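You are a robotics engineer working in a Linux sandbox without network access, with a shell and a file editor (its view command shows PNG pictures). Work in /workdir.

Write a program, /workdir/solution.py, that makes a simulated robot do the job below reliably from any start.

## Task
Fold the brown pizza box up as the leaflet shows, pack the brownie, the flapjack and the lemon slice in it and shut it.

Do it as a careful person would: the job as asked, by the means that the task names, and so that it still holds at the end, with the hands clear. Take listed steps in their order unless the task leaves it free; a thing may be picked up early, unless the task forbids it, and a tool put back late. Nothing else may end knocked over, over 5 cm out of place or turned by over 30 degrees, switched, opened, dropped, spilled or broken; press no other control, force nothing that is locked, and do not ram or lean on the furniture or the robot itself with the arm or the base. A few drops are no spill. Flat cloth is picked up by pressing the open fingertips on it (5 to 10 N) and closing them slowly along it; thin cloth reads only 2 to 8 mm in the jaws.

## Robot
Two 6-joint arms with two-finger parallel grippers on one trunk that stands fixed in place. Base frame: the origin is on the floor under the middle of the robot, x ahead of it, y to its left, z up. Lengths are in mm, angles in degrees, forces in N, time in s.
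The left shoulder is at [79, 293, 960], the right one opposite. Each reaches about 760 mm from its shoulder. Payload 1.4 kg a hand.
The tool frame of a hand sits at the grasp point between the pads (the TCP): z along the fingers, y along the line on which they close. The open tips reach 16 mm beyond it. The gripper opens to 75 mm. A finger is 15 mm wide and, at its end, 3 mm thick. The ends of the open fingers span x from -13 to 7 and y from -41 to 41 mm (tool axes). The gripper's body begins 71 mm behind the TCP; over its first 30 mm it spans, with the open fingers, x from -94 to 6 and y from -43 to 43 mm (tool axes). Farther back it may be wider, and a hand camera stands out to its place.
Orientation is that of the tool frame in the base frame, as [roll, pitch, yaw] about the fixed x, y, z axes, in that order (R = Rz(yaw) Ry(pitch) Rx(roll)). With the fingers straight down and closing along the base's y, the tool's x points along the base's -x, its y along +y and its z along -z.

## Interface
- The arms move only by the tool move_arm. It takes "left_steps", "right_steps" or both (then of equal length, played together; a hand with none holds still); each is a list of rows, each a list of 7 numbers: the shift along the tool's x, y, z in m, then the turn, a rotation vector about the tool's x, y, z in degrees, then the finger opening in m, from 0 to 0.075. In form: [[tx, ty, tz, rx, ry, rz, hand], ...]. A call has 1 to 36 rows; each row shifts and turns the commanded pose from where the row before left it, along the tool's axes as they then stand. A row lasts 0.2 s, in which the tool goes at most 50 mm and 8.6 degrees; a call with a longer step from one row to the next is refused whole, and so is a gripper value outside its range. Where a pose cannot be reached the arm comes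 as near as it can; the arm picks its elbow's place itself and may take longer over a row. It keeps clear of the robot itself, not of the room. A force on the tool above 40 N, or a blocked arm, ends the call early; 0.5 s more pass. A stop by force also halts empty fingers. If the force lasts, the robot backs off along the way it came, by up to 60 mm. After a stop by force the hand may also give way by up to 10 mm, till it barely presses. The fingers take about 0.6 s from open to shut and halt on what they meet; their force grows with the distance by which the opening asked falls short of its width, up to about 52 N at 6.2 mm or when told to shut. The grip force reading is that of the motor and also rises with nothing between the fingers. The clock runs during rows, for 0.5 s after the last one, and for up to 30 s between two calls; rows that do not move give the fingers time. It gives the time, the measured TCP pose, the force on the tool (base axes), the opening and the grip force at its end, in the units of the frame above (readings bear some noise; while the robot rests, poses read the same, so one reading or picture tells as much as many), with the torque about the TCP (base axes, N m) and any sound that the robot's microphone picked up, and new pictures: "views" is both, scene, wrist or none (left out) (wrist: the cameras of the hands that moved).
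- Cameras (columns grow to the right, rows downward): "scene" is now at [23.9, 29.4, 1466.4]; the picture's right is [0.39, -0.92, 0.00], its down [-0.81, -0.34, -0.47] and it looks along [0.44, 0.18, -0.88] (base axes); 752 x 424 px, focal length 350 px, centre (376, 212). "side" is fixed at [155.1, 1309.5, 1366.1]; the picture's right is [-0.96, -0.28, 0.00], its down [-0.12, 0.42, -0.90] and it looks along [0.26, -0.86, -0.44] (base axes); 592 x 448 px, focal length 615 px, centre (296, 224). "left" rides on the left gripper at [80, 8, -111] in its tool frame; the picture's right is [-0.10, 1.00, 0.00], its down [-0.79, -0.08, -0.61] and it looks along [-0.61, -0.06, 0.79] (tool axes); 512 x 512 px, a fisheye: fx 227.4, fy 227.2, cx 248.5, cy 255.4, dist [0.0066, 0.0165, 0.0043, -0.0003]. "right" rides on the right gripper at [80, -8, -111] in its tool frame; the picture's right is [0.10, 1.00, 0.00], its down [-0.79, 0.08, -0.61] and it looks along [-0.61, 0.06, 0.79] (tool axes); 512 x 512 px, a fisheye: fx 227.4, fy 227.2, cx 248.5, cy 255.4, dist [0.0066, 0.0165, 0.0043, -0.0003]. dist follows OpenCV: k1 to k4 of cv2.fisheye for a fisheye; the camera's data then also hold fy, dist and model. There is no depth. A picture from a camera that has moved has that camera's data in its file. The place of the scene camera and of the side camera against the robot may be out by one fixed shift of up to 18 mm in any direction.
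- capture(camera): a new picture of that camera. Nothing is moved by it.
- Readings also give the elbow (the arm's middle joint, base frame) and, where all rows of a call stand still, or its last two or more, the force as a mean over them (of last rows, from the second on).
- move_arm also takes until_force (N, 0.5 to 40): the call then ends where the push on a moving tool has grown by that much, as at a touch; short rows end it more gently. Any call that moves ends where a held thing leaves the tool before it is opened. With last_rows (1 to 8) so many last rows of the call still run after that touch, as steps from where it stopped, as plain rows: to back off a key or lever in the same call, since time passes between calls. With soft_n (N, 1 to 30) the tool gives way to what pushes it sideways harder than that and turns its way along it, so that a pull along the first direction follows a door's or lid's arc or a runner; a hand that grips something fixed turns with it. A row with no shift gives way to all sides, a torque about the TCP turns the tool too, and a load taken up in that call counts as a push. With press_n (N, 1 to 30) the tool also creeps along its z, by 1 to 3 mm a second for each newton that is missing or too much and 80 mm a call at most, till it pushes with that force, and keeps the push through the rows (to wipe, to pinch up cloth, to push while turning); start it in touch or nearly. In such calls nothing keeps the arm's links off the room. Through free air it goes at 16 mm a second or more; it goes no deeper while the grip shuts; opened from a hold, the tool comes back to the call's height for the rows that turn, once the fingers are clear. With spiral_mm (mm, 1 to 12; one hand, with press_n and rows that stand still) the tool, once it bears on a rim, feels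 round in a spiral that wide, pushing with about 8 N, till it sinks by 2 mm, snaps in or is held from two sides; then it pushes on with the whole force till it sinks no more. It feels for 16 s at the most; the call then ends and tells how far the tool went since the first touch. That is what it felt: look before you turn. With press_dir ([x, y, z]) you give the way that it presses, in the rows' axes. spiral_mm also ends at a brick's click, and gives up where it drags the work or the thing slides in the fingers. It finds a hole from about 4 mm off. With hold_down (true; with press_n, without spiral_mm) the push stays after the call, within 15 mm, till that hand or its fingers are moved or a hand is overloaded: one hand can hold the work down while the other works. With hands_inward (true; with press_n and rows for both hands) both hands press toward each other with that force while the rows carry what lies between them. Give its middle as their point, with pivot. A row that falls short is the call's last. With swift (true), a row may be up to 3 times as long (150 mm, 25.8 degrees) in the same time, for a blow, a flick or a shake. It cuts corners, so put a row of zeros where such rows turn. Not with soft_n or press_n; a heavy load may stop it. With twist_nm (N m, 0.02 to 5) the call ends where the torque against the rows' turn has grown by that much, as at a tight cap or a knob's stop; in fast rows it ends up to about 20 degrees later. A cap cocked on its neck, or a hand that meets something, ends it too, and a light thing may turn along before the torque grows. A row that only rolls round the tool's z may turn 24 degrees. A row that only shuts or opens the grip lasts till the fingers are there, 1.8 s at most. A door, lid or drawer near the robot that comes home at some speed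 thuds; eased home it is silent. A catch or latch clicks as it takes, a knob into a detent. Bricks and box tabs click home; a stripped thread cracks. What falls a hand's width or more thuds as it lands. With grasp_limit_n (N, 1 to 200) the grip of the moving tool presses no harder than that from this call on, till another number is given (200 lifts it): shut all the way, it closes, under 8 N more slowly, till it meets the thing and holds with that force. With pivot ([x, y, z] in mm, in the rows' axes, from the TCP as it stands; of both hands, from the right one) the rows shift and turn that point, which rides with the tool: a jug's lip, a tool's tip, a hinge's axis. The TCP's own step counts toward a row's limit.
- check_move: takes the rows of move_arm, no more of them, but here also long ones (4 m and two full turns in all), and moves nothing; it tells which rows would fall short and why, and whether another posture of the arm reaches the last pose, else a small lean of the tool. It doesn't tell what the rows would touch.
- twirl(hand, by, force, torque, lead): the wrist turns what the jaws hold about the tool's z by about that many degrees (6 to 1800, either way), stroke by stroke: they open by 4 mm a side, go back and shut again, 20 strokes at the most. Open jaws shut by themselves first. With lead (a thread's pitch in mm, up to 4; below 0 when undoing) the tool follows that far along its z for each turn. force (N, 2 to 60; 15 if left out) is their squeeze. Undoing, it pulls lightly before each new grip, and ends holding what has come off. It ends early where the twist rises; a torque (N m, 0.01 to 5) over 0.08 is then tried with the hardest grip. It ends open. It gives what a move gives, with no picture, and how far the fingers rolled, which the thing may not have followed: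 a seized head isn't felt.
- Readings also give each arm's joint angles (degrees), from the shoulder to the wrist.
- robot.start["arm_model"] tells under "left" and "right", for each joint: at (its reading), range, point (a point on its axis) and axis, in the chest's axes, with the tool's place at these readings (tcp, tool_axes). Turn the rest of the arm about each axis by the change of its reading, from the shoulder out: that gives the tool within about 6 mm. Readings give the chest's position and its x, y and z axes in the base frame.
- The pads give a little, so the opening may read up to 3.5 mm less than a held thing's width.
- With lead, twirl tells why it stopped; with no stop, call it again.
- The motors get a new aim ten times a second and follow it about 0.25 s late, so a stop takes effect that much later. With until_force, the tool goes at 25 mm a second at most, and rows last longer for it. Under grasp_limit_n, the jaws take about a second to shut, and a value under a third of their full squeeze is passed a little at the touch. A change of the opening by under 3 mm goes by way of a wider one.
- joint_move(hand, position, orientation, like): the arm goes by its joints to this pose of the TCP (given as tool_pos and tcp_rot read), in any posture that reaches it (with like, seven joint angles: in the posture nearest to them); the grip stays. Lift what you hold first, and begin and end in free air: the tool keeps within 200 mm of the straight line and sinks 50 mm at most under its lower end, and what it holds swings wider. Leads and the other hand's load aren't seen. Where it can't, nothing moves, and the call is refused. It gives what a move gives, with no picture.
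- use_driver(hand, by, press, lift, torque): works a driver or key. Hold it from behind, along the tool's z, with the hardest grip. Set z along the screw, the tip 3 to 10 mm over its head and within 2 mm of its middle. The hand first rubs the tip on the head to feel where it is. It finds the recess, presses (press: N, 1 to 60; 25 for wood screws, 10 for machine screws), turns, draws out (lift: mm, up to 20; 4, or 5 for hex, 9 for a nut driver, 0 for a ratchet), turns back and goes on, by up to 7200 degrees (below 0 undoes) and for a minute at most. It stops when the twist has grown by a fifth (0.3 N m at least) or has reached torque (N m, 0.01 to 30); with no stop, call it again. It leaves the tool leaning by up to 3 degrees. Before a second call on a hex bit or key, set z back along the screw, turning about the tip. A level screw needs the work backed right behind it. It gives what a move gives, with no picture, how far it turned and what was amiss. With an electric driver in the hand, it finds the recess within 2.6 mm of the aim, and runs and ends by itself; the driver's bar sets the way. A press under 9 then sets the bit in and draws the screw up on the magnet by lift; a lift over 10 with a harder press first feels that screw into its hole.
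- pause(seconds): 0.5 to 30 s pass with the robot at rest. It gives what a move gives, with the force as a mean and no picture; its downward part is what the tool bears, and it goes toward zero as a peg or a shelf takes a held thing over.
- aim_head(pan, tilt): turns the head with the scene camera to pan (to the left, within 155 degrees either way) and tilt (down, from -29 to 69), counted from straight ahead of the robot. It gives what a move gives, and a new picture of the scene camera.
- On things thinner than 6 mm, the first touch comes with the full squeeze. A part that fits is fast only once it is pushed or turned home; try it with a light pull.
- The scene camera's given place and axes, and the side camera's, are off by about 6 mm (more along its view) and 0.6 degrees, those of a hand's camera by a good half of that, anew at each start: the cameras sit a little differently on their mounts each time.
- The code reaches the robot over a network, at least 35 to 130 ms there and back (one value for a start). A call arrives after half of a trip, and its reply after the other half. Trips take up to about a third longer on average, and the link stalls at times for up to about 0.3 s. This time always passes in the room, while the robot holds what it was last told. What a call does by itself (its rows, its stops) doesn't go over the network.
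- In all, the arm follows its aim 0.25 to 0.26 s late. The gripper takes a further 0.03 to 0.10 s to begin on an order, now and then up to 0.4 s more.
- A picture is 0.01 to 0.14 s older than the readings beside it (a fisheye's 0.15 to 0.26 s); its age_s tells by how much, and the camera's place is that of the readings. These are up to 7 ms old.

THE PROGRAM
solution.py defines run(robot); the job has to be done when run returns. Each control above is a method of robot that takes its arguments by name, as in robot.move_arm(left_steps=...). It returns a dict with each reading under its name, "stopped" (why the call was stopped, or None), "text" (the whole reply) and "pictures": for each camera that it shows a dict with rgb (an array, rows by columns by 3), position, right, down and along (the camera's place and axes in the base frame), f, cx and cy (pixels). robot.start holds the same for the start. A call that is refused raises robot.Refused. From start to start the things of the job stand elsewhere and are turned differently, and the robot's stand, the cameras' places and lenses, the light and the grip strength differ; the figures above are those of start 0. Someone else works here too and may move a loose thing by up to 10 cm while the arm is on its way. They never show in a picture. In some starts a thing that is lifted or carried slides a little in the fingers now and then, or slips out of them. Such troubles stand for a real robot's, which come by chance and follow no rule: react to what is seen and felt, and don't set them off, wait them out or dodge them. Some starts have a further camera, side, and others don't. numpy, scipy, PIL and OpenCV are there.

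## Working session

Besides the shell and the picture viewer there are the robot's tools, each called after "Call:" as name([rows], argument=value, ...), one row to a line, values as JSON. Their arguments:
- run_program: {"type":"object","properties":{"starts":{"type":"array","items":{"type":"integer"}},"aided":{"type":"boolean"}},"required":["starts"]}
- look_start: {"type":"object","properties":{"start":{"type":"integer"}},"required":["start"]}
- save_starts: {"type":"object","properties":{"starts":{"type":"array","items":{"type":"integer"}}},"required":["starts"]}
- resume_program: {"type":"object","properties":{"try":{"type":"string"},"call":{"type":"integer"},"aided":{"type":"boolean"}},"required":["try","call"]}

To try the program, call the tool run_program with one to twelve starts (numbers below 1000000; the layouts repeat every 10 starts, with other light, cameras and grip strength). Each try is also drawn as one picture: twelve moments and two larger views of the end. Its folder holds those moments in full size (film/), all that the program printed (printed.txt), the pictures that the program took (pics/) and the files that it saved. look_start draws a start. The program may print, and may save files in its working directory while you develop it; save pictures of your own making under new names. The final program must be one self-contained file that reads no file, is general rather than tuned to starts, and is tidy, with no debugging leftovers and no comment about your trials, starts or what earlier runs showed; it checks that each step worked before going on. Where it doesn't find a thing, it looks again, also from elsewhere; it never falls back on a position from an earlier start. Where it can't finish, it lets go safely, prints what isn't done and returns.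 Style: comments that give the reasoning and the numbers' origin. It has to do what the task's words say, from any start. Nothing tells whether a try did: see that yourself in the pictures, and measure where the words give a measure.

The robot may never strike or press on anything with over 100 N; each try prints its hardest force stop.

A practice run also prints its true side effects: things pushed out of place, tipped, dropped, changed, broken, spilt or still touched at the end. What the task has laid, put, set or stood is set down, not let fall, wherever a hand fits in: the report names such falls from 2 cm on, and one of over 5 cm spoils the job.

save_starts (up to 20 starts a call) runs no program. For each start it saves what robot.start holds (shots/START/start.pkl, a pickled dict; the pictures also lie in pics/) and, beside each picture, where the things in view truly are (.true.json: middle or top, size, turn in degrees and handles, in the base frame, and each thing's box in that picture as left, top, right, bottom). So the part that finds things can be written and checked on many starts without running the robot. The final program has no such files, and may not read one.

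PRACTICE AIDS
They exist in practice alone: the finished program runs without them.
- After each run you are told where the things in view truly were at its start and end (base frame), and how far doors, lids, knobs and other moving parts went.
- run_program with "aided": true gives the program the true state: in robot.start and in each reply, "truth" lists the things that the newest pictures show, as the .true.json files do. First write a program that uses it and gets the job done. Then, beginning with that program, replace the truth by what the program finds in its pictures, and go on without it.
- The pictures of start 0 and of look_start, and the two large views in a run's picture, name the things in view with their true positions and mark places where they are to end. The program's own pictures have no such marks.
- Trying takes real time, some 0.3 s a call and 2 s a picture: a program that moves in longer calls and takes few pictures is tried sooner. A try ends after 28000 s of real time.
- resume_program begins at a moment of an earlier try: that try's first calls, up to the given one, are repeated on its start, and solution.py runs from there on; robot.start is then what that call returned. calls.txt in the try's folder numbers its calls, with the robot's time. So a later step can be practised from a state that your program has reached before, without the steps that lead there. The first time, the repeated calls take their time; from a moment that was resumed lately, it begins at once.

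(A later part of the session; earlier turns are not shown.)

```bash
cd /workdir; cat dev/z_dev.py; cat dev/tr.py; ls runs/077_start44 | head -20; ls runs/077_start44/pics | wc -l; cat dev/vw
```

```text
import pickle, base64, traceback, time
np.set_printoptions(precision=1, suppress=True, linewidth=220, legacy='1.25')
_log = None
def LOG(*a):
    global _log
    if _log is None: _log = open('log.txt', 'w')
    print(*[round(float(x), 1) if isinstance(x, (float, np.floating)) else vec(*x) if isinstance(x, tuple) else x for x in a], file=_log, flush=True)
TRUE_NAMES = {'left side': 'side-', 'right side': 'side+', 'left front ear': 'front ear-', 'right front ear': 'front ear+',
              'left back ear': 'back ear-', 'right back ear': 'back ear+', 'front wall': 'front', 'wall top': 'top',
              'inner wall': 'inner', 'back wall': 'back', 'lid': 'lid', 'lid flap': 'flap', 'left lid wing': 'wing-', 'right lid wing': 'wing+'}
class Counted:
    def __init__(s, robot, n):
        s._r, s.n, s.start, s.Refused, s.truth, s.fresh, s.truths = robot, n, robot.start, robot.Refused, {}, set(), {}
        s.take(robot.start)
    def take(s, r):
        if r.get('truth'):
            s.fresh = set()
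            for t in r['truth']:
                n = t['name'].replace('brown pizza box', '').strip() or 'box'
                n = TRUE_NAMES.get(n, n); s.truth[n] = t; s.fresh.add(n)
    def __getattr__(s, k):
        f = getattr(s._r, k)
        def g(**a):
            r = f(**a); s.n += 1; s.take(r); s.pic = r.get('pictures')
            ex = [l for l in r['text'].split('\n') if not l.startswith(('left_', 'right_', 'time_s', 'chest', 'head', 'left joints', 'right joints'))]
            ex = [l for l in ex if not l.startswith('stops so far')]
            if ex and k == 'move_arm': LOG('   #', s.n, ex)
            if r.get('stopped') and 'held thing' not in r['stopped']: LOG('   ##', [l for l in r['text'].split('\n') if 'joint angles' in l or 'tool_pos' in l or 'contact_force' in l or 'gap' in l])
            return r
        return g
FILM = False
STOP = 99
def show(j, tag='', cam=None, always=False):
    """logs the truth"""
    r = j.robot
    if not (FILM or always): return
    if cam: j.call('capture', camera=cam)
    b = r.truth.get('box')
    LOG('T', r.n, tag, b and (b['centre'], b['yaw'], b['tilt']).__repr__(), {n: t['now'] for n, t in r.truth.items() if 'now' in t and n in r.fresh and abs(t['now']) > .5 and (FILM or n in (('front', 'top', 'inner') if j.stage < 6 else ('back', 'lid', 'flap')))})
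def where(j, h, tag=''):
    a = j.arms[h]
    LOG(' ', j.robot.n, tag, h[0], 'at', j.box.local(a.pose()[0]), 'miss', j.miss(h) @ j.box.R, 'F', a.force @ j.box.R, 'gap', a.opening)
def plain(v):
    if isinstance(v, (Arm, Thing)): return ('OBJ', type(v).__name__, plain(v.__dict__))
    if isinstance(v, dict): return {k: plain(x) for k, x in v.items()}
    return v
def obj(v):
    if isinstance(v, tuple) and len(v) == 3 and isinstance(v[0], str) and v[0] == 'OBJ':
        o = object.__new__(globals()[v[1]]); o.__dict__.update(obj(v[2])); return o
    if isinstance(v, dict): return {k: obj(x) for k, x in v.items()}
    return v
def mark(j, name):
    d = {k: v for k, v in j.__dict__.items() if k not in ('robot', 'last')}
    pickle.dump((j.robot.n, plain(d), j.robot.truth), open('mark_%s.pkl' % name.replace(' ', '_'), 'wb'))
    LOG('== MARK', name, 'call', j.robot.n, 't', j.last['time_s'])
def keep(j, view, cam):
    r = j.robot
    pickle.dump((cam, view.p, view.R, {k: cv2.imencode('.png', np.ascontiguousarray(v))[1] if k == 'rgb' else v for k, v in r.pic[cam].items()}, plain(j.box), plain(j.cakes), {n: r.truth[n] for n in r.fresh}, getattr(j, 'gauge', None)), open('view_%03d.pkl' % r.n, 'wb'))
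def gauge(j):
    t = j.robot.truth.get('box')
    if t:
        j.gauge = (j.box.place.copy(), vec(*t['centre'][:2], t['yaw']))
        LOG('gauge', j.gauge[0] - j.gauge[1], 'edges', j.edge, j.end, 'scene', j.scene is not None, 'fingers', *[a.fingers for a in j.arms.values()])
def true_place(g, t):
    a, b = g
    return vec(*(a[:2] + turn(UP * (a[2] - b[2]))[:2, :2] @ (t['centre'][:2] - b[:2])), t['yaw'] + a[2] - b[2])
def versus(j, tag, cake=None):
    r = j.robot
    if cake is not None:
        e = (cake.place - true_place(j.gauge, r.truth[cake.name]) + (0, 0, 90)) if cake.name in r.fresh else None
        LOG('V', r.n, tag, cake.name, cake.place, 'err', None if e is None else vec(e[0], e[1], e[2] % 180 - 90)); return
    LOG('V', r.n, tag, j.box.place, 'err', j.box.place - true_place(j.gauge, r.truth['box']) if 'box' in r.fresh else None,
        ' '.join('%s %.0f/%s' % (n.replace('back ear', 'be').replace('front ear', 'fe'), a, round(r.truth[n]['now']) if n in r.fresh else '') for n, a in j.box.angles.items() if abs(a) > 1 or n in r.fresh and abs(r.truth[n]['now']) > 1))
def make(cls, robot):
    if RESUME is None: return cls(Counted(robot, 0))
    n, d, truth = pickle.loads(base64.b64decode(RESUME[min(RESUME, key=lambda t: abs(t - robot.start['time_s']))]))
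    j = cls(Counted(robot, n)); j.__dict__.update(obj(d))
    if 'longer' in d: j.edge, j.end, j.gauge = 245, -360, (vec(415 - 5.3, 106.6, .65), vec(415, 100, 0))
    j.robot.truth = {**truth, **j.robot.truth}
    return j
def fingers(j, h, tag):
    a = j.arms[h]; p, R = a.pose(); b = j.box; o = R[:, 1] * a.opening / 2
    LOG('  ', j.robot.n, tag, 'grip', j.last[h + '_grasp_force'], 'gap', a.opening, 'tips', b.local(p - o), b.local(p + o), 'F', a.force @ b.R)

BOXES = [[458,228],[496,136],[497,46],[457,71],[388.55,132.87],[479,292],[492,44],[444,280],[457,251],[522,115]]
INDUCE = {1: 'up', 2: 60, 3: 90, 7: 150, 8: 'half'}
_did = []
def induce(j, tag):
    for t in j.robot.start.get('truth') or ():
        if t['name'] == 'brown pizza box' and RESUME is None:
            L = int(np.argmin(np.linalg.norm(np.array(BOXES) - t['centre'][:2], axis=1)))
            if INDUCE.get(L) == tag and not _did:
                _did.append(1); raise Failed('INDUCED %s' % tag)
# tr.py RUN from to names... : true angles at the kept views
import sys,glob,pickle
d=sorted(glob.glob(f'/workdir/runs/{sys.argv[1]}*'))[-1]
for f in sorted(glob.glob(d+'/view_*.pkl')):
    n=int(f[-7:-4])
    if int(sys.argv[2])<=n<=int(sys.argv[3]):
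        v=pickle.load(open(f,'rb')); t=v[6]; b=t.get('box')
        print(n,v[0],b and (b['centre'],b['yaw'],b['tilt']),{k:round(t[k]['now']) for k in sys.argv[4:] if k in t})
calls.txt
film
film.png
log.txt
mark_G.pkl
mark_H.pkl
mark_K1.pkl
mark_K2.pkl
mark_K3.pkl
mark_K4.pkl
mark_K5.pkl
mark_back_ear.pkl
mark_front_ear.pkl
mark_side+.pkl
mark_side-.pkl
pics
printed.txt
solution.py
view_004.pkl
view_006.pkl
156
#!/usr/bin/env python3
# vw RUN [-c x0,y0,x1,y1] [-k scale] [-n cols] names|all|cam : sheet of a run's pictures
import sys,glob,os,cv2,numpy as np
a=sys.argv[1:]; run=sorted(glob.glob('/workdir/runs/*'))[-1] if a[0]=='.' else sorted(glob.glob(f'/workdir/runs/{a[0]}*'))[-1]; a=a[1:]
crop=None;k=1;n=3
while a and a[0][0]=='-':
    if a[0]=='-c': crop=list(map(int,a[1].split(',')))
    if a[0]=='-k': k=float(a[1])
    if a[0]=='-n': n=int(a[1])
    a=a[2:]
fs=[]
for x in a: fs+=sorted(glob.glob(f'{run}/film/*.png')) if x=='film' else sorted(glob.glob(f'{run}/pics/{int(x):03d}_*.png')) if x.isdigit() else [f for f in sorted(glob.glob(f'{run}/pics/*{x}*.png')) if '/000_' not in f]
ims=[]
for f in fs:
    im=cv2.imread(f)
    if 'left' in f or 'right' in f: im=im[::-1,::-1]
    if crop: im=im[crop[1]:crop[3],crop[0]:crop[2]]
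    im=cv2.resize(np.ascontiguousarray(im),None,fx=k,fy=k,interpolation=cv2.INTER_CUBIC if k>1 else cv2.INTER_AREA)
    im=(255*(im/max(np.percentile(im,99),1)).clip(0,1)**.8).astype(np.uint8)
    cv2.putText(im,os.path.basename(f)[:-4],(3,14),0,.5,(0,255,255),1); ims.append(im)
H=max(i.shape[0] for i in ims);W=max(i.shape[1] for i in ims)
ims=[np.pad(i,((0,H-i.shape[0]),(0,W-i.shape[1]),(0,0))) for i in ims]; n=min(n,len(ims))
while len(ims)%n: ims.append(ims[0]*0)
cv2.imwrite('/workdir/tmp/a.png',np.vstack([np.hstack(ims[i:i+n]) for i in range(0,len(ims),n)])); print(run,[os.path.basename(f)[:-4] for f in fs])
```

```bash
cd /workdir; cat dev/d_job0.py dev/i_run.py dev/b_box.py
```

```text
# ---------------------------------------------------------------- looking about

def heading(deg):
    return vec(cosd(deg), sind(deg), 0)


def outward(hand, p):
    return unit((np.asarray(p) - (60, 300 * SIDE[hand], 0)) * (1, 1, 0))


def hand_axes(hand, p, out=0.0, aside=0.0, roll=0.0):
    """Fingers down at p, leaning away from the shoulder by `out`, to the left by `aside`, and rolled."""
    e = outward(hand, p)
    z = np.tan(np.radians(out)) * e + np.tan(np.radians(aside)) * np.cross(UP, e) - UP
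    return frame(z, -e) @ turn(UP * roll)


# Postures for the survey, spread over those of the work: the tip's place from the blank's middle
# (ahead, toward the hand's own side, up), then the hand's lean, lean aside and roll.
POSTURES = ((-60, 60, 150, 5, 0, 0), (-20, -10, 100, 30, -20, 50), (-40, 100, 110, 10, 20, -50),
            (0, 0, 200, 5, 0, 0), (20, 40, 90, 35, 20, 0), (-80, 20, 90, -5, -15, -20), (-50, -30, 120, 25, 10, 60))


class Eyes(Body):
    """Adds the cameras, and what they have shown."""

    def __init__(self, robot):
        super().__init__(robot)
        self.box, self.cakes = None, {}
        self.scene = None              # the scene camera's pose, once it has been checked against the hands'
        self.sightings, self.places, self.tips = [], [], {h: [] for h in HANDS}

    def hand_view(self, hand):
        """A picture from a hand's camera, placed by what is known of the arm's faults."""
        arm = self.arms[hand]
        view = View(self.call('capture', camera=hand)['pictures'][hand])
        _, _, p, R = links(hand, arm.q)
        view.mount = R.T @ (view.p - p), R.T @ view.R
        p, R = arm.mount(arm.q, arm.way, arm.fault)
        view.p, view.R, view.tool = p + R @ view.mount[0], R @ view.mount[1], (p, R)
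        keep(self, view, hand)   #D
        return view

    def scene_view(self):
        view = View(self.call('capture', camera='scene')['pictures']['scene'])
        view.p, view.R = self.scene or (view.p, view.R)
        keep(self, view, 'scene')   #D
        return view

    def park_way(self, hand):
        p = vec(270, 430 * SIDE[hand], 960)
        return Way(p, hand_axes(hand, p, 5), speed=45, free=True)

    def park(self, *hands):
        self.move(**{h: self.park_way(h) for h in hands})

    def look_way(self, hand, p, out=5.0, aside=0.0, roll=0.0):
        """Open fingers over p, so that the camera sees what lies there; nearer and more aslant if need be."""
        for lean in np.arange(out, 60, 2):
            R = hand_axes(hand, p, lean, aside, roll)
            if self.arms[hand].solve(p, R)[1] > 14:
                break
            p = p - 8 * outward(hand, p)
        return Way(p, R, 75, speed=45, free=True)

    def find_blank(self):
        """The flat blank in the scene camera's picture. The head turns only if it is not there."""
        for turned in (None, (25, 55), (-10, 55), (8, 45)):
            if turned:
                self.call('aim_head', pan=turned[0], tilt=turned[1])
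                self.scene = None
            view = self.scene_view()
            blank, score = search(Box(480, 150, 0), view, vec(220, 320), np.arange(-60, 61, 5))
            if score > 0.35:
                return refine(blank, [view], {'place': (20, 20, 10)}, (4, 2, 1.5)), view
        raise Failed('the flat box is nowhere to be seen')

    def sight(self, hand, way):
        """Looks at the blank from one posture and notes where that puts the camera and the fingers."""
        arm = self.arms[hand]
        self.move(**{hand: way}, rest=2)
        view = self.hand_view(hand)
        tip = tip_offset(view, *view.tool, arm.opening)
        if tip is not None:
            self.tips[hand].append(tip)
        fits = []
        # The blank's straight edges lie so close together that a fit may settle on the wrong ones: two starts are tried.
        for blank in (self.box, search(self.box, view, vec(75, 75), np.arange(-12, 13, 3))[0]):
            seen = copy.copy(view)
            info = fit_camera(seen, blank, 20, 6, (22, 14, 8, 5, 3))
            hits, count = agreement(blank, [seen])
            if info is not None and hits > 0.62 * count:
                fits.append((hits / count, info, (blank.local(seen.p), blank.R.T @ seen.R)))
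        LOG(hand, 'tip', tip, 'fit', [round(f[0], 2) for f in fits])   #D
        if fits:
            _, info, pose = max(fits, key=lambda fit: fit[0])
            # A picture's own scatter (half a pixel), and what the arm's model cannot follow.
            spread = np.linalg.inv(info) * 0.25 + np.diag(vec(0.4, 0.4, 0.4, 0.1, 0.1, 0.1) ** 2)
            self.sightings.append((hand, arm.q.copy(), arm.way.copy(), view.mount, len(self.places) - 1,
                                   pose, np.linalg.inv(np.linalg.cholesky(spread))))

    def survey(self, postures):
        """Each hand looks at the flat blank, whose shape is known, from several postures. That gives the
        arms' faults, and then the scene camera's. It counts only if the blank lay still meanwhile."""
        self.park(*HANDS)
        self.box = self.find_blank()[0]
        for _ in range(3):
            self.places.append(self.box.place)
            old = len(self.sightings)
            for hand, s in SIDE.items():
                for x, y, z, out, aside, roll in postures:
                    self.sight(hand, self.look_way(hand, self.box.at(0, 0, z) + (x, s * y, 0), out, s * aside, s * roll))
                p, R = self.arms[hand].aim
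                self.move(**{hand: [Way(p + 40 * UP, R), self.park_way(hand)]})
            self.box, view = self.find_blank()
            if self.box.distance(self.places[-1]) > 3:
                del self.sightings[old:]
            elif all(sum(s[0] == h for s in self.sightings) > 1 and self.tips[h] for h in HANDS):
                break
        else:
            raise Failed('the hand cameras do not find the flat box')
        self.places = calibrate(self.arms, self.places, self.sightings)
        for hand, arm in self.arms.items():
            # The pads' rounded ends reach 2 mm beyond the corner that the camera sees.
            arm.fingers = np.median(self.tips[hand], 0) + 2 * UP
            arm.aim = arm.pose(arm.aim_q + PLAY * arm.way)
        self.box.place = self.places[-1]
        if fit_camera(view, self.box, 15, 0.8, (12, 6, 3, 2)) is not None:
            self.scene = view.p, view.R
        self.edge, self.end = table_edges(view)
        gauge(self)   #D

    def get_ready(self):
        """From this pose of the head the scene camera sees the whole of the table that is in reach."""
        self.park(*HANDS)
        self.call('aim_head', pan=8, tilt=58)
        self.scene = None
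        self.survey(POSTURES[:3])

    def fit_box(self, views, unsure=()):
        """The box as the pictures show it, or None. `unsure` are creases that may stand at any angle."""
        best, most, angles = None, 0, self.box.angles
        # Till the roll holds them, standing sides may have been pushed outward, though not flat.
        least = {n: 51 for n in ('side+', 'side-') if angles[n] > 40 and angles['front'] < 80}
        unsure = {**least, **dict.fromkeys(unsure, 0)}
        found = search(self.box, views[0], vec(130, 130), np.arange(-24, 25, 4))[0]
        sure = [k for k in range(len(PANELS)) if not any(k in family(name) for name in unsure)]
        for box in [found] if self.box.distance(found.place) < 8 else [self.box, found]:
            box = refine(box, views, {'place': (10, 10, 5)}, (8, 4), sure)
            for name in unsure:
                box = scan(box, views, name, unsure[name])
            # The roll holds the sides and the ears; till then they may give, as the back and the lid do after it.
            loose = ('back', 'lid') if box.angles['front'] > 80 else [n for n in CREASES if abs(box.angles[n]) > 5]
            box = refine(box, views, {'place': (5, 5, 3), **dict.fromkeys(loose, 3.0), **dict.fromkeys(unsure, 5.0)}, (4, 2, 1.5))
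            hits, count = agreement(box, views)
            LOG('   fit', round(hits), count)   #D
            if hits > max(most, 0.4 * count, 40):
                best, most = box, hits
        return best

    def look(self, *unsure, hand='left', y=25.0, also=()):
        """Looks down on the box, from elsewhere if that does not show it, and takes over what is seen."""
        for shift in ((0, 0, 0), (-50, 50 * SIDE[hand], 20), (-50, -50, 20)):
            self.move(**{hand: self.look_way(hand, self.box.at(0, y * SIDE[hand], 195) + shift)}, rest=2)
            view = self.hand_view(hand)
            box = self.fit_box([view, *also], unsure)
            if box:
                self.box = box
                versus(self, 'look')   #D
                self.park(hand)
                return view
        raise Failed('the box is not where it was')

    def seen_in(self, view):
        """The box, with its creases as they are known, where a picture shows it; the old one if that fits better."""
        seen = refine(search(self.box, view, vec(130, 130), np.arange(-24, 25, 6))[0], [view], {'place': (10, 10, 5)}, (8, 4, 2))
        near = refine(self.box, [view], {'place': (6, 6, 3)}, (8, 4, 2))
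        LOG('   confirm', seen.place - self.box.place, near.place - self.box.place, [round(agreement(b, [view])[0]) for b in (seen, near, self.box)])   #D
        return max((self.box, near, seen), key=lambda box: agreement(box, [view])[0] / (1.25 if box is seen else 1))

    def confirm(self, hand):
        """A last look from just above: someone may have moved the box while the hand was on its way.
        The two hands' cameras may disagree by 8 mm or so, which is no cause for alarm."""
        seen = self.seen_in(self.hand_view(hand))
        if self.box.distance(seen.place) > 15:
            self.box = seen
            raise Failed('the box has been moved')
        return seen

    def put_down(self):
        """Sets down what the hands hold up, before they let go of it."""

    def draw_back(self, hand):
        """Lets go and rises clear of the box, toward the hand's own shoulder."""
        arm = self.arms[hand]
        p, R = arm.pose()
        if np.linalg.norm(p - self.park_way(hand).p) < 20:
            return
        if arm.opening > arm.gap + 1:
            self.release(hand, Way(p, R, min(arm.opening + 30, 75)))
        rise = [Way(p + z * UP - 0.2 * z * outward(hand, p), R, speed=20) for z in range(20, 121, 20)]
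        self.move(**{hand: [w for w in rise if w.p[2] < TABLE + 220 and arm.solve(w.p, R)[1] > 5] + [self.park_way(hand)]})

    def withdraw(self):
        """Takes both hands safely off the work. Where one is in the other's way, that one goes on the second round."""
        for step, *hand in [(self.put_down,)] + [(self.draw_back, hand) for hand in HANDS * 2]:
            try:
                step(*hand)
            except (Failed, self.robot.Refused) as why:
                print('drawing back:', why)
                LOG('!! drawing back', why)   #D

    def attempt(self, what, step):
        """Whether a step runs to its end. If it does not, the hands are drawn back."""
        try:
            step()
            return True
        except (Failed, self.robot.Refused) as why:
            print('%s: %s' % (what, why))
            LOG('!!', what, why)   #D
            self.withdraw()
            return False

    def insist(self, what, done, step, check, tries=6):
        """Does a step, looks, and does it again until the look shows that it has worked."""
        for _ in range(tries):
            if done():
                return
            self.attempt(what, step)
            if not self.attempt('checking on ' + what, check):
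                check()
        if not done():
            raise Failed(what + ' did not work')


# ---------------------------------------------------------------- the job

# Each step with the number of goes that it gets; those with one go repeat their own parts till they have worked.
STEPS = (('find the box', Packer.get_ready, 3),
         ('make room for folding', Packer.clear_cakes, 3),
         ('slide the flat box into reach', Packer.place_blank, 3),
         ('fold the sides up', Packer.fold_sides, 1),
         ('fold the ears in', Packer.fold_ears, 1),
         ('roll the front wall over the ears', Packer.fold_front, 1),
         ('raise the back wall and the lid', Packer.raise_back, 1),
         ("fold in the lid's wings and flap", Packer.fold_lid_edges, 1),
         ('pack the cakes', Packer.pack, 1),
         ('shut the lid', Packer.shut, 1))


def run(robot):
    job = Packer(robot)
    job = make(Packer, robot)   #D
    for k, (what, step, goes) in enumerate(STEPS):
        if k < getattr(job, 'stage', 0): continue   #D
        job.stage = k   #D
        if RESUME and k == 5 and job.curl() > 5: job.look_at_front()   #D
        if k == STOP: return   #D
        if not any(job.attempt(what, lambda: step(job)) for _ in range(goes)):
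            print('Not done:', '; '.join(what for what, _, _ in STEPS[k:]))
            return
        job.stage = k + 1; mark(job, 'K%d' % (k + 1))   #D
    print('The box is folded, packed and shut.')


# ---------------------------------------------------------------- the box

CARD = 2.9
FACE = CARD / 2
BASE_W, BASE_L, WALL = 91.6, 96.6, 53.0


def whole(half):
    return half + [(-x, y) for x, y in half[::-1]]


def make_panels():
    """The flat blank in its own frame: x across, y from the front wall to the lid, z up from
    the card's middle. Each panel: its parent, a point on its crease, the crease's axis (a
    positive turn folds it up), and its outline, anticlockwise."""
    P = {'base': (None, (0, 0), (0, 0), whole([(91.6, -96.6), (91.6, 96.6)])),
         'front': ('base', (0, -96.6), (-1, 0), whole([(91.6, -149.6), (91.6, -96.6)])),
         'top': ('front', (0, -149.6), (-1, 0), whole([(88.5, -156.5), (88.5, -149.6)])),
         'inner': ('top', (0, -156.5), (-1, 0), whole([(34, -207.6), (34, -210.7), (68, -210.7), (68, -207.6),
                                                      (86.7, -207.6), (88.5, -156.5)])),
         'back': ('base', (0, 96.6), (1, 0), whole([(90.3, 96.6), (90.3, 149.5)])),
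         'lid': ('back', (0, 149.5), (1, 0), whole([(87, 149.5), (87, 333)])),
         'flap': ('lid', (0, 333), (1, 0), whole([(82.4, 333), (70.8, 378.8)]))}
    for name, s in (('+', 1), ('-', -1)):
        def own(points):
            return [(s * x, y) for x, y in points][::s]
        P['side' + name] = ('base', (91.6 * s, 0), (0, -s), own([(91.6, -93.1), (144.8, -93.1), (144.8, 93.1), (91.6, 93.1)]))
        P['front ear' + name] = ('side' + name, (0, -93.1), (-1, 0),
                                 own([(93.5, -153.2), (133.2, -153.2), (142.9, -133.7), (142.9, -93.1), (93.5, -93.1)]))
        P['back ear' + name] = ('side' + name, (0, 93.1), (1, 0),
                                own([(93.5, 93.1), (142.9, 93.1), (142.9, 133.7), (133.2, 153.4), (93.5, 153.4)]))
        P['wing' + name] = ('lid', (87 * s, 0), (0, -s), own([(87, 156), (99, 160.5), (111, 169), (122.5, 185),
                                                              (132.5, 205), (132.5, 310), (87, 326.8)]))
    return {n: (parent, vec(*at, 0), vec(*axis, 0), np.c_[np.array(line, float), np.zeros(len(line))])
            for n, (parent, at, axis, line) in P.items()}


PANELS = make_panels()
CREASES = [n for n in PANELS if n != 'base']


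def panel_poses(angles):
    """Each panel's turn and shift from the flat blank, in the box's frame."""
    out = {'base': (np.eye(3), np.zeros(3))}
    for name in CREASES:
        parent, at, axis, _ = PANELS[name]
        R, t = out[parent]
        Q = turn(axis * angles[name])
        out[name] = (R @ Q, R @ (at - Q @ at) + t)
    return out


def family(name):
    """The numbers of the panels that turn with a crease."""
    return [list(PANELS).index(name)] + [k for child in CREASES if PANELS[child][0] == name for k in family(child)]


class Faces:
    """A thing's flat faces, and points along their outlines with the outward direction at each."""

    def __init__(self, lines, thickness, step):
        self.lines, self.half, self.hulls = lines, thickness / 2, []
        face, at, out = [], [], []
        for k, line in enumerate(lines):
            self.hulls.append(ConvexHull(line[:, :2]).equations)
            for a, b in zip(line, np.roll(line, -1, 0)):
                length = np.linalg.norm(b - a)
                for t in np.linspace(3.5, length - 3.5, max(2, int(length / step))) if length > 12 else ():
                    face.append(k)
                    at.append(a + (b - a) * t / length)
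                    out.append(np.cross(b - a, UP) / length)
        self.face, self.at, self.out = np.array(face), np.array(at), np.array(out)


class Thing:
    """Something on the table: its place (x, y, yaw) and the angles of its creases, if any."""

    def __init__(self, x, y, yaw):
        self.place, self.angles = vec(x, y, yaw), {}

    def moved(self, place=None, **angles):
        """The same thing at another place, or with some creases at other angles."""
        other = copy.copy(self)
        other.place, other.angles = vec(*(self.place if place is None else place)), {**self.angles, **angles}
        return other

    def corners(self):
        return [line @ R.T + t for line, R, t in zip(self.faces.lines, *self.poses())]

    def distance(self, place):
        """How far it lies from a place; a degree counts as 2 mm, as it does 115 mm from the middle."""
        return np.linalg.norm((self.place - place) * (1, 1, 2))


class Box(Thing):
    """The box. It may be rocked forward about the foot of its front wall."""
    faces = Faces([line for _, _, _, line in PANELS.values()], CARD, 5.0)
    foot = vec(0, -BASE_L - FACE, -FACE)
    name, rock = 'card', 0.0

    def __init__(self, x, y, yaw):
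        super().__init__(x, y, yaw)
        self.angles = dict.fromkeys(CREASES, 0.0)

    @property
    def R(self):
        return turn(UP * self.place[2]) @ turn((self.rock, 0, 0))

    def rocked(self, rock):
        other = self.moved()
        other.rock = rock
        return other

    def at(self, *p):
        """A point of the box's frame in the room."""
        return vec(*self.place[:2], TABLE + FACE) + turn(UP * self.place[2]) @ self.foot + self.R @ (p - self.foot)

    def local(self, p):
        return (p - self.at(0, 0, 0)) @ self.R

    def poses(self):
        R, t = map(np.array, zip(*panel_poses(self.angles).values()))
        return self.R @ R, t @ self.R.T + self.at(0, 0, 0)

    def point(self, name, x, y, z=0.0):
        """A point of the flat blank in the room, and its panel's axes."""
        R, t = panel_poses(self.angles)[name]
        return self.at(*(R @ vec(x, y, z) + t)), self.R @ R


CAKE = vec(100, 40, 21)


class Cake(Thing):
    """A slice: a block whose length lies along its yaw."""
    faces = Faces([np.c_[whole([(a / 2, -b / 2), (a / 2, b / 2)]), np.zeros(4)]
                   for a, b in CAKE[[[0, 1], [0, 2], [0, 2], [2, 1], [2, 1]]]], 0.0, 4.0)
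    sides = np.array([turn(v) for v in ((0, 0, 0), (90, 0, 0), (-90, 0, 0), (0, 90, 0), (0, -90, 0))])

    def __init__(self, name, x, y, yaw, floor=TABLE):
        super().__init__(x, y, yaw)
        self.name, self.floor = name, floor

    def poses(self):
        R = turn(UP * self.place[2])
        return R @ self.sides, (self.sides[:, :, 2] * CAKE / 2) @ R.T + vec(*self.place[:2], self.floor + CAKE[2] / 2)


def crease(box, name, along=0.0):
    """A crease in the room: the point `along` mm from its middle (counted in the blank's x or y),
    its axis, and the parent panel's outward direction and normal."""
    parent, at, axis, line = PANELS[name]
    R, t = panel_poses(box.angles)[parent]
    run = abs(axis)
    on = line[np.linalg.norm(np.cross(line - at, axis), axis=1) < 0.1] @ run
    p = at + run * ((on.min() + on.max()) / 2 + along)
    return box.at(*(R @ p + t)), box.R @ R @ axis, box.R @ R @ np.cross(UP, axis), box.R @ R @ UP
```

```bash
cd /workdir; for s in 40 57; do ./lg 077_start$s 330 | grep -B7 -A7 'locking the front wall a move was cut' | cut -c1-330; echo; done; ./lg 077_start45 330 | grep -B4 -A4 'locking the front wall a move was cut'
```

```text
 # 333 [heard click, click]
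 333 high grip 52.4 gap 8.6 tips [-18.8 -89.5 18.7] [-18.8 -80.9 19.1] F [-1.1 -0.7 -0.7]
T 334 ([416, 116, 746], 4, 2) {front 89.6, top 81.3, inner 99.2}
 335 borne grip 52.4 gap 8.6 tips [-22.2 -90.9 14.7] [-22.3 -82.3 15.] F [-3.8 -2.3 11.1]
T 336 ([415, 115, 745], 4, 2) {front 89.6, top 81.3, inner 99.2}
 # 337 [stopped in row 7 (right hand) the force on the tool passed its limit at 40 N (the readings are from after the stop); the commanded pose is now the measured one]
 ## [left_tool_pos [260.7, 422, 976.3], left_contact_force [-0.2, 0, 0.1], left_finger_gap 71.1, left_joint angles [-30.7, -0.8, 0, 105.9, 72.4, 91.3, 1.5], right_tool_pos [402.1, 31.3, 762.4], right_contact_force [1, 1, 1.9], right_finger_gap 9.1, right_joint angles [42.5, 56.8, 0, 69.7, 44.3, 94.2, 34.5]]
!! locking the front wall a move was cut short stopped in row 7 (right hand) the force on the tool passed its limit at 40 N (the readings are from after the stop); the commanded pose is now the measured one
 fit 301 317
 fit 284 312
V 341 look [416.8 119.4 4.] err [1.5 1.9 1.1] front 90/90 top 80/84 inner 100/96 side+ 90/90 fe+ 90/90 be+ 90/84 side- 90/90 fe- 90/90 be- 90/87
== MARK K6 call 342 t 799.2
 confirm [-3. -4. -0.1] [-3. -4. -0.1] [379, 379, 302]
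 353 wall grip 31.7 gap 9.1 tips [-2.2 -93. 22.2] [-2.2 -83.9 22.3] F [1.3 1.3 0.1]
 fit 387 444

== MARK H call 330 t 781.2
 333 high grip 58.9 gap 8.4 tips [-21.5 -84.5 21.] [-21.6 -76.1 21.1] F [3.5 2.7 -0.9]
T 334 ([404, 126, 742], 3, 0) {front 89.9, top 72.8, inner 107.4}
 335 borne grip 58.8 gap 8.4 tips [-22.6 -86. 18.6] [-22.7 -77.6 18.6] F [-0.8 -1.2 11.6]
T 336 ([404, 126, 742], 3, 0) {front 89.9, top 72.8, inner 107.4}
 # 337 [heard click, click, stopped in row 8 (right hand) the force on the tool passed its limit at 40 N (the readings are from after the stop); the commanded pose is now the measured one]
 ## [left_tool_pos [262.1, 425.4, 974.9], left_contact_force [-0.1, 0, -0.5], left_finger_gap 69.7, left_joint angles [-30.7, -1.7, 0, 106.9, 70.7, 91, -2.6], right_tool_pos [385.8, 27.7, 762.6], right_contact_force [0.5, 0.7, 1], right_finger_gap 9, right_joint angles [43, 58.5, 0, 66.7, 50.8, 93.1, 37.8]]
!! locking the front wall a move was cut short stopped in row 8 (right hand) the force on the tool passed its limit at 40 N (the readings are from after the stop); the commanded pose is now the measured one
 fit 259 272
 fit 248 275
V 341 look [409.8 132. 4.6] err [2.1 1.7 1.3] front 90/90 top 80/81 inner 100/98 back 3/0 lid -3/0 side+ 90/89 fe+ 90/90 be+ 90/87 side- 90/89 fe- 90/90 be- 90/93
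== MARK K6 call 342 t 805.6
 confirm [3.4 -2.5 -0.8] [3.4 -2.5 -0.8] [345, 345, 214]
 352 wall grip 26.5 gap 8.7 tips [-9. -95.6 20.] [-9. -86.9 20.1] F [2.1 1.7 -0.1]
 fit 384 452

== MARK fe call 284 t 674.4
 confirm [-0.9 5. 0.5] [-0.9 5. 0.5] [231, 231, 167]
 # 288 [stopped in row 18 (right hand) the force on the tool passed its limit at 40 N (the readings are from after the stop); the commanded pose is now the measured one]
 ## [left_tool_pos [412, 150.9, 760], left_contact_force [0.4, 0, 4.3], left_finger_gap 69.8, left_joint angles [22.6, 38.9, 0, 104.6, 25.5, 89, -0.8], right_tool_pos [415.4, -100.5, 756.3], right_contact_force [0, 1.2, 1.7], right_finger_gap 0.1, right_joint angles [22.7, 48.7, 0, 89.1, 37.8, 79.4, 22.1]]
!! locking the front wall a move was cut short stopped in row 18 (right hand) the force on the tool passed its limit at 40 N (the readings are from after the stop); the commanded pose is now the measured one
 fit 681 752
V 294 look [416.1 111.6 3.5] err [1.1 -1.7 -0.1] front 4/0 top -13/0 inner 6/0 side+ 85/85 fe+ 90/90 be+ 87/85 side- 88/88 fe- 89/88 be- 85/85
== MARK be call 295 t 706.9
== MARK fe call 295 t 706.9
--
 308 second r at [-9.4 -144.5 67.4] miss [2.6 21.5 -1.4] F [0.3 -0.4 -3.] gap 0
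 bears 4.6
 # 310 [stopped in row 9 (right hand) the force on the tool passed its limit at 40 N (the readings are from after the stop); the commanded pose is now the measured one]
 ## [left_tool_pos [406.3, 153.5, 759.8], left_contact_force [0.3, 0.1, 3.7], left_finger_gap 70, left_joint angles [22.6, 38.8, 0, 104.8, 26.7, 88.9, -1.1], right_tool_pos [418.2, -104.4, 756.8], right_contact_force [0.2, -0.3, -0.4], right_finger_gap 0, right_joint angles [25.2, 50.8, 0, 83.9, 43.7, 87.8, 24.7]]
!! locking the front wall a move was cut short stopped in row 9 (right hand) the force on the tool passed its limit at 40 N (the readings are from after the stop); the commanded pose is now the measured one
 fit 676 746
V 316 look [416.4 111.9 3.5] err [1.4 -1.4 -0.1] front 4/0 top -14/0 inner 6/0 side+ 85/85 fe+ 90/89 be+ 86/85 side- 88/88 fe- 89/88 be- 85/85
== MARK be call 317 t 761
== MARK fe call 317 t 761
```

```bash
cd /workdir; for r in runs/077_* runs/075_* runs/072_*; do s=${r#runs/}; echo -n "$s "; ./lg $s 190 | awk '/MARK K5/{f=1} /MARK K6/{f=0} f' | grep -E 'click|^ *[0-9]+ (low|squeezed|high|borne|slid|on top|12|19) grip' | sed -E 's/.*heard click, click.*/CC/; s/.*heard click.*/C/; s/^ *[0-9]+ //; s/ grip.*tips \[[-0-9.]+ [-0-9.]+ ([-0-9.]+)\].* F \[[-0-9.]+ [-0-9.]+ ([-0-9.]+)\]/(z\1 F\2)/' | tr '\n' ' ' | tail -c 170; echo; done; ls runs/077_start40 | grep -v view_; tail -3 runs/077_start40/printed.txt
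```

```text
077_start40 low(z1.6 F8.1) squeezed(z4.7 F0.3) CC high(z18.7 F-0.7) borne(z14.7 F11.1) 
077_start44 low(z4. F14.7) squeezed(z9.2 F0.8) 
077_start45 low(z1.5 F10.4) squeezed(z3.9 F1.7) low(z1.5 F10.6) squeezed(z3.8 F0.5) high(z15.7 F-0.7) borne(z10.9 F10.3) CC slid(z4.5 F24.8) 
077_start49 low(z1.3 F8.2) squeezed(z4.2 F-0.7) CC high(z20.3 F-0.9) borne(z16.4 F10.5) slid(z-1.2 F21.2) 
077_start50 low(z1. F7.3) squeezed(z4. F-1.6) high(z26.3 F-0.8) borne(z22.7 F11.9) CC slid(z16.3 F26.9) 
077_start51 low(z1.8 F8.1) squeezed(z4.5 F0.2) high(z21.5 F-0.7) borne(z17.3 F10.9) CC slid(z11.3 F26.4) 
077_start52 low(z3.6 F8.5) squeezed(z4.9 F-0.3) high(z21.5 F-0.8) borne(z18.9 F11.4) CC slid(z1.1 F21.2) 
077_start53 low(z2.9 F9.3) squeezed(z4.7 F-1.1) high(z24. F-0.9) borne(z20.8 F11.5) CC slid(z15.6 F27.3) 
077_start55 low(z2.6 F8.6) squeezed(z4.3 F1.5) high(z16.2 F-0.8) borne(z12.3 F11.4) CC slid(z7.8 F25.1) 
077_start56 low(z1. F9.1) squeezed(z4.1 F0.) high(z25. F-0.8) borne(z20.4 F12.4) CC slid(z-1.9 F21.4) 
077_start57 low(z1.7 F9.2) squeezed(z3.2 F-0.1) high(z21. F-0.9) borne(z18.6 F11.6) CC 
077_start58 low(z2.2 F7.8) squeezed(z3.9 F-0.9) high(z21.5 F-0.5) borne(z19.4 F11.2) CC slid(z0.8 F21.4) 
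075_start40 low(z2.3 F6.7) squeezed(z4.6 F-1.1) CC high(z25.4 F-0.7) borne(z22.2 F12.5) slid(z1.4 F20.4) 
075_start41 low(z2.2 F8.2) squeezed(z3.7 F-0.5) high(z18.8 F-0.9) borne(z15. F11.7) CC slid(z-0.9 F21.5) 
075_start42 low(z2.3 F8.5) squeezed(z3.8 F-0.3) high(z21.8 F-0.7) borne(z18.9 F13.1) CC slid(z7.4 F22.2) 
075_start43 low(z2.7 F8.3) squeezed(z3.9 F0.3) high(z19.8 F-0.8) borne(z16.8 F13.2) CC slid(z0.1 F20.9) 
075_start44 4 F7.9) squeezed(z3.1 F-0.) low(z1.5 F8.) squeezed(z3.1 F-0.4) low(z1.8 F7.9) squeezed(z3.2 F-0.5) low(z1.4 F7.5) squeezed(z3.1 F-0.7) low(z1.6 F7.6) squeezed(z3. F-0.7) 
075_start45 low(z1.2 F9.) squeezed(z4.3 F-0.6) high(z23.2 F-0.6) borne(z18.8 F11.3) CC slid(z12.7 F26.5) 
075_start46 low(z1.9 F7.9) squeezed(z3.8 F0.6) CC high(z18.4 F-0.5) borne(z13.7 F11.6) slid(z-2. F21.3) 
075_start47 low(z1.3 F8.7) squeezed(z2.9 F-0.7) CC high(z18.3 F-0.4) borne(z16.1 F12.2) slid(z3.7 F23.8) 
075_start48 low(z1.5 F8.4) squeezed(z3. F-0.7) high(z16.8 F-0.6) borne(z14.5 F11.4) CC slid(z13. F26.2) 
075_start49 
075_start55 low(z1.3 F7.8) squeezed(z4.1 F0.3) high(z22.5 F-0.7) borne(z18.5 F11.2) CC slid(z12.3 F25.9) 
075_start56 
072_start30 low(z1.4 F8.2) squeezed(z4. F0.5) high(z18.1 F-0.9) borne(z15. F12.2) CC slid(z10.9 F26.4) 
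072_start31 low(z1.4 F7.6) squeezed(z3.8 F-0.2) high(z21.8 F-0.6) borne(z18. F11.4) CC slid(z13.7 F25.2) 
072_start32 low(z1.2 F7.5) squeezed(z3. F1.3) high(z17.1 F-0.7) borne(z14.5 F13.8) CC slid(z11.2 F26.1) 
072_start33 low(z2.7 F9.5) squeezed(z4.1 F-0.2) high(z20.9 F-0.7) borne(z17.6 F10.7) CC slid(z0.1 F22.3) 
072_start34 low(z2.4 F7.9) squeezed(z4.2 F-0.8) high(z17.8 F-0.6) borne(z15. F11.1) CC slid(z11.8 F26.2) 
072_start35 
072_start36 low(z1.8 F8.7) squeezed(z4.1 F1.) high(z16.4 F-2.9) borne(z2.8 F6.9) slid(z-2.3 F22.6) CC on top(z53.3 F7.5) 12(z50.7 F16.1) 
072_start37 low(z2.4 F7.6) squeezed(z3.9 F-0.1) high(z22.7 F-0.8) borne(z19.8 F11.8) CC slid(z0.8 F21.8) 
072_start38 low(z1.6 F7.4) squeezed(z3.2 F-0.1) high(z24.7 F-0.6) borne(z20.9 F12.4) CC slid(z0.1 F20.8) 
072_start39 low(z0.9 F8.4) squeezed(z4.1 F1.) high(z16.7 F-2.9) borne(z1.8 F8.) slid(z-0.9 F21.9) on top(z54.7 F6.4) CC 12(z53.7 F10.9) 
calls.txt
film
film.png
log.txt
mark_G.pkl
mark_H.pkl
mark_J.pkl
mark_K1.pkl
mark_K10.pkl
mark_K2.pkl
mark_K3.pkl
mark_K4.pkl
mark_K5.pkl
mark_K6.pkl
mark_K7.pkl
mark_K8.pkl
mark_K9.pkl
mark_M.pkl
mark_M1.pkl
mark_N.pkl
mark_O.pkl
mark_P.pkl
mark_back_ear.pkl
mark_flap.pkl
mark_front_ear.pkl
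mark_side+.pkl
mark_side-.pkl
mark_wing+.pkl
mark_wing-.pkl
pics
printed.txt
solution.py
locking the front wall: the finger went over the inner wall's edge
locking the front wall: a move was cut short: stopped in row 7 (right hand): the force on the tool passed its limit at 40 N (the readings are from after the stop); the commanded pose is now the measured one
The box is folded, packed and shut.
```

```bash
cd /workdir; cat dev/g_lid.py
```

```text
# ---------------------------------------------------------------- the lid

class Lidder(Folder):
    holding = False

    def take_wall(self, z=18.5):
        if not self.holding:
            self.grip_wall(z)
            self.holding = True

    def leave_wall(self):
        p, R = self.arms['right'].aim
        self.release('right', Way(p, R, 35))
        self.move(right=Way(p + 70 * UP, R))
        self.holding = False

    def put_down(self):
        held, self.holding = self.holding, False
        if held and self.box.rock:
            level, self.box.rock = self.carried(self.box.place, 0, speed=5), 0.0
            self.move(right=level)

    def carried(self, place, rock, **more):
        """The right hand's pose once it has taken the box to a place."""
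        (p, R), box = self.arms['right'].aim, self.box.moved(place).rocked(rock)
        return Way(box.at(*self.box.local(p)), box.R @ self.box.R.T @ R, **more)

    def carry(self, *place, rock=0.0):
        """Slides the box by its front wall, and rocks it forward to bring the lid higher."""
        box = self.box
        n = int(max(box.distance(place) / 12, abs(rock - box.rock) / 2)) + 2
        self.move(right=[self.carried(x[:3], x[3]) for x in np.linspace((*box.place, box.rock), (*place, rock), n)[1:]])
        self.box = box.moved(place).rocked(rock)
        if self.arms['right'].opening < 5:
            self.holding, self.box.rock = False, 0.0
            raise Failed('the box slipped out of the fingers')

    def high_way(self, x, y, gap=75):
        """The left hand above the half-raised lid."""
        p = vec(x, y, 1030)
        return Way(p, hand_axes('left', p, 32), gap, free=True)

    def look_at_lid(self, *unsure):
        """Sees the lid from the side, with the left hand's camera."""
        for x, y in ((330, 290), (350, 340), (330, 230)):
            self.move(left=self.high_way(x, y), rest=2)
            box = self.fit_box([self.hand_view('left')], unsure)
            if box:
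                self.box = box
                versus(self, 'lid')   #D
                return
        raise Failed('the lid is not where it was')

    def behind_lid(self, back, lid, reach, off=0.0, force=0.0, **more):
        """The left fingers on the lid's outer face, so far from its crease. While the lid is low,
        its edge rides on their sloping back."""
        box, slope = self.box, back + lid
        p, P = box.moved(back=back, lid=lid).point('lid', 0, 149.5 + reach, -FACE - np.interp(slope, (10, 50, 85), (19, 9, 2)) - off)
        R = fold_axes(box, 'back', np.interp(slope, (40, 90, 160), (-45, -38, -45)), -1, np.interp(reach, (160, 200), (-15, -25)))
        return Way(p, R, 0, push=force * P[:, 2], **more)

    def flap_way(self, box, flap, along, out=0.0, gap=None, fold=0.0, twist=0.0, **more):
        """The left fingers 30 mm onto the lid's flap from its free edge, or `out` mm short of that."""
        C, A, O, N = crease(box, 'flap', along)
        d = turn(A * flap) @ O
        return Way(C + (16 + out) * d, frame(-d, -A) @ turn((0, -29, 0)), gap, push=fold * (N + O / 2), twist=twist * A, **more)

    def raise_lid(self):
        """A push on the lid's edge would bend the lid's own crease as soon as the back wall's. So the fingers
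        pinch the flap and keep it bent back by 10 degrees, which takes that much load off the lid's crease."""
        box = self.box
        back, lid = box.angles['back'], box.angles['lid']
        self.pinch('left', lambda t, *a, **more: self.flap_way(box, t, -30, *a, **more), [10], 10)

        def way(t, lid, flap=-10.0, rock=0.0, **more):
            return self.flap_way(box.rocked(rock).moved(back=t, lid=lid), flap, -30, **more)
        # The box comes level again while the wall rises its first 40 degrees; the lid gives 8 degrees under the load.
        shares = np.linspace(0, 1, 17)[1:]
        self.move(left=[way(back + (50 - back) * k, lid + (8 - lid) * min(4 * k, 1), 10 - 20 * min(4 * k, 1), box.rock * (1 - k),
                            fold=1.6 * min(4 * k, 1), twist=-0.2 * min(4 * k, 1)) for k in shares],
                  right=[self.carried(box.place, box.rock * (1 - k)) for k in shares], rest=0)
        box.rock = 0.0
        fingers(self, 'left', 'half up'); where(self, 'left'); show(self, '', 'left', True)   #D
        self.move(left=[way(t, 8, fold=1.7, twist=-0.2) for t in np.linspace(50, 90, 13)[1:]] + [way(90, 18, fold=2.2, twist=-0.2, speed=10)])
        fingers(self, 'left', 'lid up'); where(self, 'left'); show(self, '', 'scene', True)   #D
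        self.call('pause', seconds=15)
        self.move(left=[way(t, t / 9, -t / 18) for t in range(85, 34, -5)])
        self.release('left', way(36, 3, 0, gap=38))
        self.move(left=way(36, 3, 0, out=50))

    def slope(self):
        return self.box.angles['back'] + self.box.angles['lid']

    def raise_back(self):
        def step():
            self.take_wall()
            # Rocked by 18 degrees, the flat lid ends 14 cm above the table, where the left hand gets round it.
            self.carry(430, 52, 8, rock=np.clip(18 - self.slope() / 2, 0, 18))
            self.look_at_lid()
            self.raise_lid()
            self.box.angles.update(back=36, lid=3)
        self.insist('raising the back wall', lambda: self.box.angles['back'] > 20 and self.slope() > 30, step, lambda: self.look_at_lid('back'))
        mark(self, 'J')   #D

    def bend(self, way, come, first, until, rests):
        """Pinches a flap of the lid, turns it well past its place and holds it there till the crease has set."""
        self.pinch('left', way, come, first)
        self.move(left=[way(t, twist=0.25) for t in np.linspace(first, until, 17)[1:]])
        fingers(self, 'left', 'over'); show(self, '', 'left')   #D
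        self.call('pause', seconds=8)
        self.move(left=[way(t) for t in np.linspace(until, rests, 8)[1:]])
        self.release('left', way(rests, gap=38))
        self.move(left=way(rests, 50))

    def fold_wing(self, name, slope, come):
        self.take_wall()
        self.carry(440, 30, 45, rock=np.clip(slope - self.slope(), 0, 18))
        self.look_at_lid()
        box, first = self.box, self.box.angles[name]

        def way(t, out=0.0, gap=None, twist=0.0, **more):
            C, A, O, _ = crease(box, name, 55)
            along = box.point('lid', 0, 0)[1][:, 1]
            d = turn(A * t) @ O
            R = frame(-along * cosd(22) - d * sind(22), -d)
            return Way(C + 33 * d - out * R[:, 2], R, gap, twist=twist * A, **more)
        self.bend(way, [t for t in come if t > first] + [first], first, 153, 90)
        box.angles[name] = 89

    def fold_flap(self):
        self.take_wall()
        self.carry(435, 95, -12, rock=np.clip(47 - self.slope(), 0, 10))
        self.look_at_lid()
        box, first = self.box, self.box.angles['flap'] + 10

        def way(t, *a, **more):
            return self.flap_way(box.moved(back=box.angles['back'] - np.interp(t, (50, 110), (0, 10))), t, -20, *a, **more)
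        self.bend(way, [first], first, 130, 70)
        box.angles['flap'] = 68

    def fold_lid_edges(self):
        for name, rests, step in (('wing+', 89, lambda: self.fold_wing('wing+', 47, ())),
                                  ('wing-', 89, lambda: self.fold_wing('wing-', 56, (75, 50, 25))), ('flap', 68, self.fold_flap)):
            self.insist('folding the lid\'s ' + name[:4], lambda: self.box.angles[name] > rests - 16, step, lambda: self.look_at_lid(name))
            self.box.angles[name] = rests      # surer than the picture, which shows it nearly edge-on
            mark(self, name)   #D

    def stop_way(self, tilt, z, gap, off=0.0):
        box = self.box
        R = fold_axes(box, 'back', tilt, -1, -18)
        return Way(box.at(-10, -98 - off, z) + gap / 2 * turn(box.R[:, 0] * tilt) @ box.R[:, 1], R, gap)

    def lower_lid(self):
        """The left fingers get behind the lid and push it up and over, to 35 degrees short of shut."""
        box, stop, Y = self.box, self.stop_way, self.box.R[:, 1]

        def behind(state, **more):
            return self.behind_lid(*state, np.interp(sum(state), (95, 125), (158, 95)), **more)
        start = vec(box.angles['back'], box.angles['lid'])
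        # The lid's crease gives a sixth of what the wall's does. Beyond a slope of 112 degrees the flap would meet the right hand.
        half = start + vec(1, 1 / 6) * min(90 - start[0], (112 - start.sum()) * 6 / 7)
        first = behind(start, off=25)
        self.move(left=[self.high_way(*(first.p + 50 * Y)[:2], 0), Way(first.p + 45 * Y + 35 * UP, first.R, free=True), first])
        self.move(left=[behind(state, force=min((state[0] - start[0]) / 10, 1.7)) for state in np.linspace(start, half, 10)])
        where(self, 'left', 'up'); show(self, '', 'right', True)   #D
        # The right hand turns out of the lid's way about its outer finger, which stays as a stop.
        self.holding = False
        self.move(right=[stop(0, 27, 30), stop(5, 42, 36), stop(25, 44, 36), stop(48, 44, 36)])
        self.move(left=[behind(state, force=2.0) for state in np.linspace(half, (90, 55), 7)[1:]])
        where(self, 'left', 'half'); show(self, '', 'right', True); mark(self, 'N'); induce(self, 'half')   #D

    def tuck(self):
        box, stop = self.box, self.stop_way
        X, Y = box.R[:, 0], box.R[:, 1]
        right = self.arms['right']

        def astride(lid, flap, **more):
            """The right fingers astride the lid's front edge: one on the lid, one on the flap."""
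            now = box.moved(back=90, lid=lid, flap=flap)
            upper = now.point('lid', 0, 333 - 30, -FACE - 1)[0]
            lower = now.point('flap', 0, 333 + 34, -FACE - 1)[0]
            return Way((upper + lower) / 2, frame(-np.cross(X, upper - lower), -X) @ turn((0, -22, 0)),
                       np.linalg.norm(upper - lower), **more)
        self.move(right=[stop(48, 48, 36, 20), stop(45, 70, 50, 70)])
        self.move(left=self.behind_lid(90, 60, 95, force=2.2))
        flap = box.angles['flap']
        w = astride(63, flap)
        self.move(right=[Way(w.p - 45 * w.R[:, 2] - 40 * Y, w.R, w.gap), Way(w.p - 30 * w.R[:, 2], w.R)])
        self.settle('right', within=2)
        self.hand_view('right')   #D
        self.move(right=astride(63, flap, speed=8, push=-1.2 * UP))
        fingers(self, 'right', 'astride'); show(self, '', 'scene', True)   #D
        p, R = self.arms['left'].aim
        fence, F = box.at(0, 96.6 + FACE + 7, 25), fold_axes(box, 'back', -5, -1, -10)
        self.move(left=[Way(p + 30 * UP, R), Way(fence + 30 * Y + 70 * UP, F), Way(fence + 20 * Y, F), Way(fence, F, speed=6, push=-Y)])
        where(self, 'left', 'fence'); show(self, '', 'scene', True); mark(self, 'O')   #D
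        fence, push, brace = self.arms['left'].pose()[0], -1.2 * UP, -Y
        steps = [(63, t) for t in np.linspace(flap, 118, 7)[1:]] + [(63, 118), (67, 118), (71, 116), (75, 113), (78, 110), (80, 108)]
        for lid, t in steps:
            self.move(right=astride(lid, t, push=push, speed=6), left=Way(fence, F, push=brace - (push @ Y) * Y))
            LOG('   ', lid, round(t), 'push', push @ box.R, 'miss', self.miss('right') @ box.R, 'L', self.miss('left') @ box.R); show(self, '', 'right')   #D
            push = push - 0.7 * right.force_for(self.miss('right'))
            push = push * min(1, 13 / np.linalg.norm(push))
            brace = brace - 0.5 * self.arms['left'].force_for(self.miss('left'))
        fingers(self, 'right', 'in'); mark(self, 'P')   #D
        # The lower finger steps back; the upper one pushes the lid home.
        w = astride(81, 108)
        tip = w.p + w.gap / 2 * w.R[:, 1] * np.sign(w.R[:, 1] @ Y)
        R = fold_axes(box, 'back', 15, -1, -20)
        off = 28 * R[:, 1] * np.sign(R[:, 1] @ Y)
        self.move(right=Way(tip - off, R, 56, push=-3 * UP, speed=6), left=Way(fence, F, push=-2 * Y))
        fingers(self, 'right', 'free'); show(self, '', 'right')   #D
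        tip[2] = TABLE + 56
        self.move(right=[Way(tip - off, R, push=-4 * UP, speed=6), Way(tip - off, R, push=-8 * UP)])
        fingers(self, 'right', 'home'); show(self, '', 'right')   #D
        self.call('pause', seconds=10)
        self.move(left=[Way(fence + 15 * Y, F), Way(fence + 25 * Y + 100 * UP, F)])
        self.move(right=[Way(tip - off, R), Way(tip - off + 100 * UP, R, speed=10)])
        box.angles.update(back=90, lid=90, flap=90)

    def shut(self):
        def step():
            if self.slope() > 100:
                raise Failed('the lid is stuck half shut')
            self.take_wall(27)
            self.carry(max(420, self.edge + 105), 90, 5)
            self.look_at_lid()
            self.lower_lid()
            self.tuck()
            self.park(*HANDS)
        self.insist('shutting the lid', lambda: self.slope() > 172, step, lambda: self.look_at_lid('back'), 3)
```

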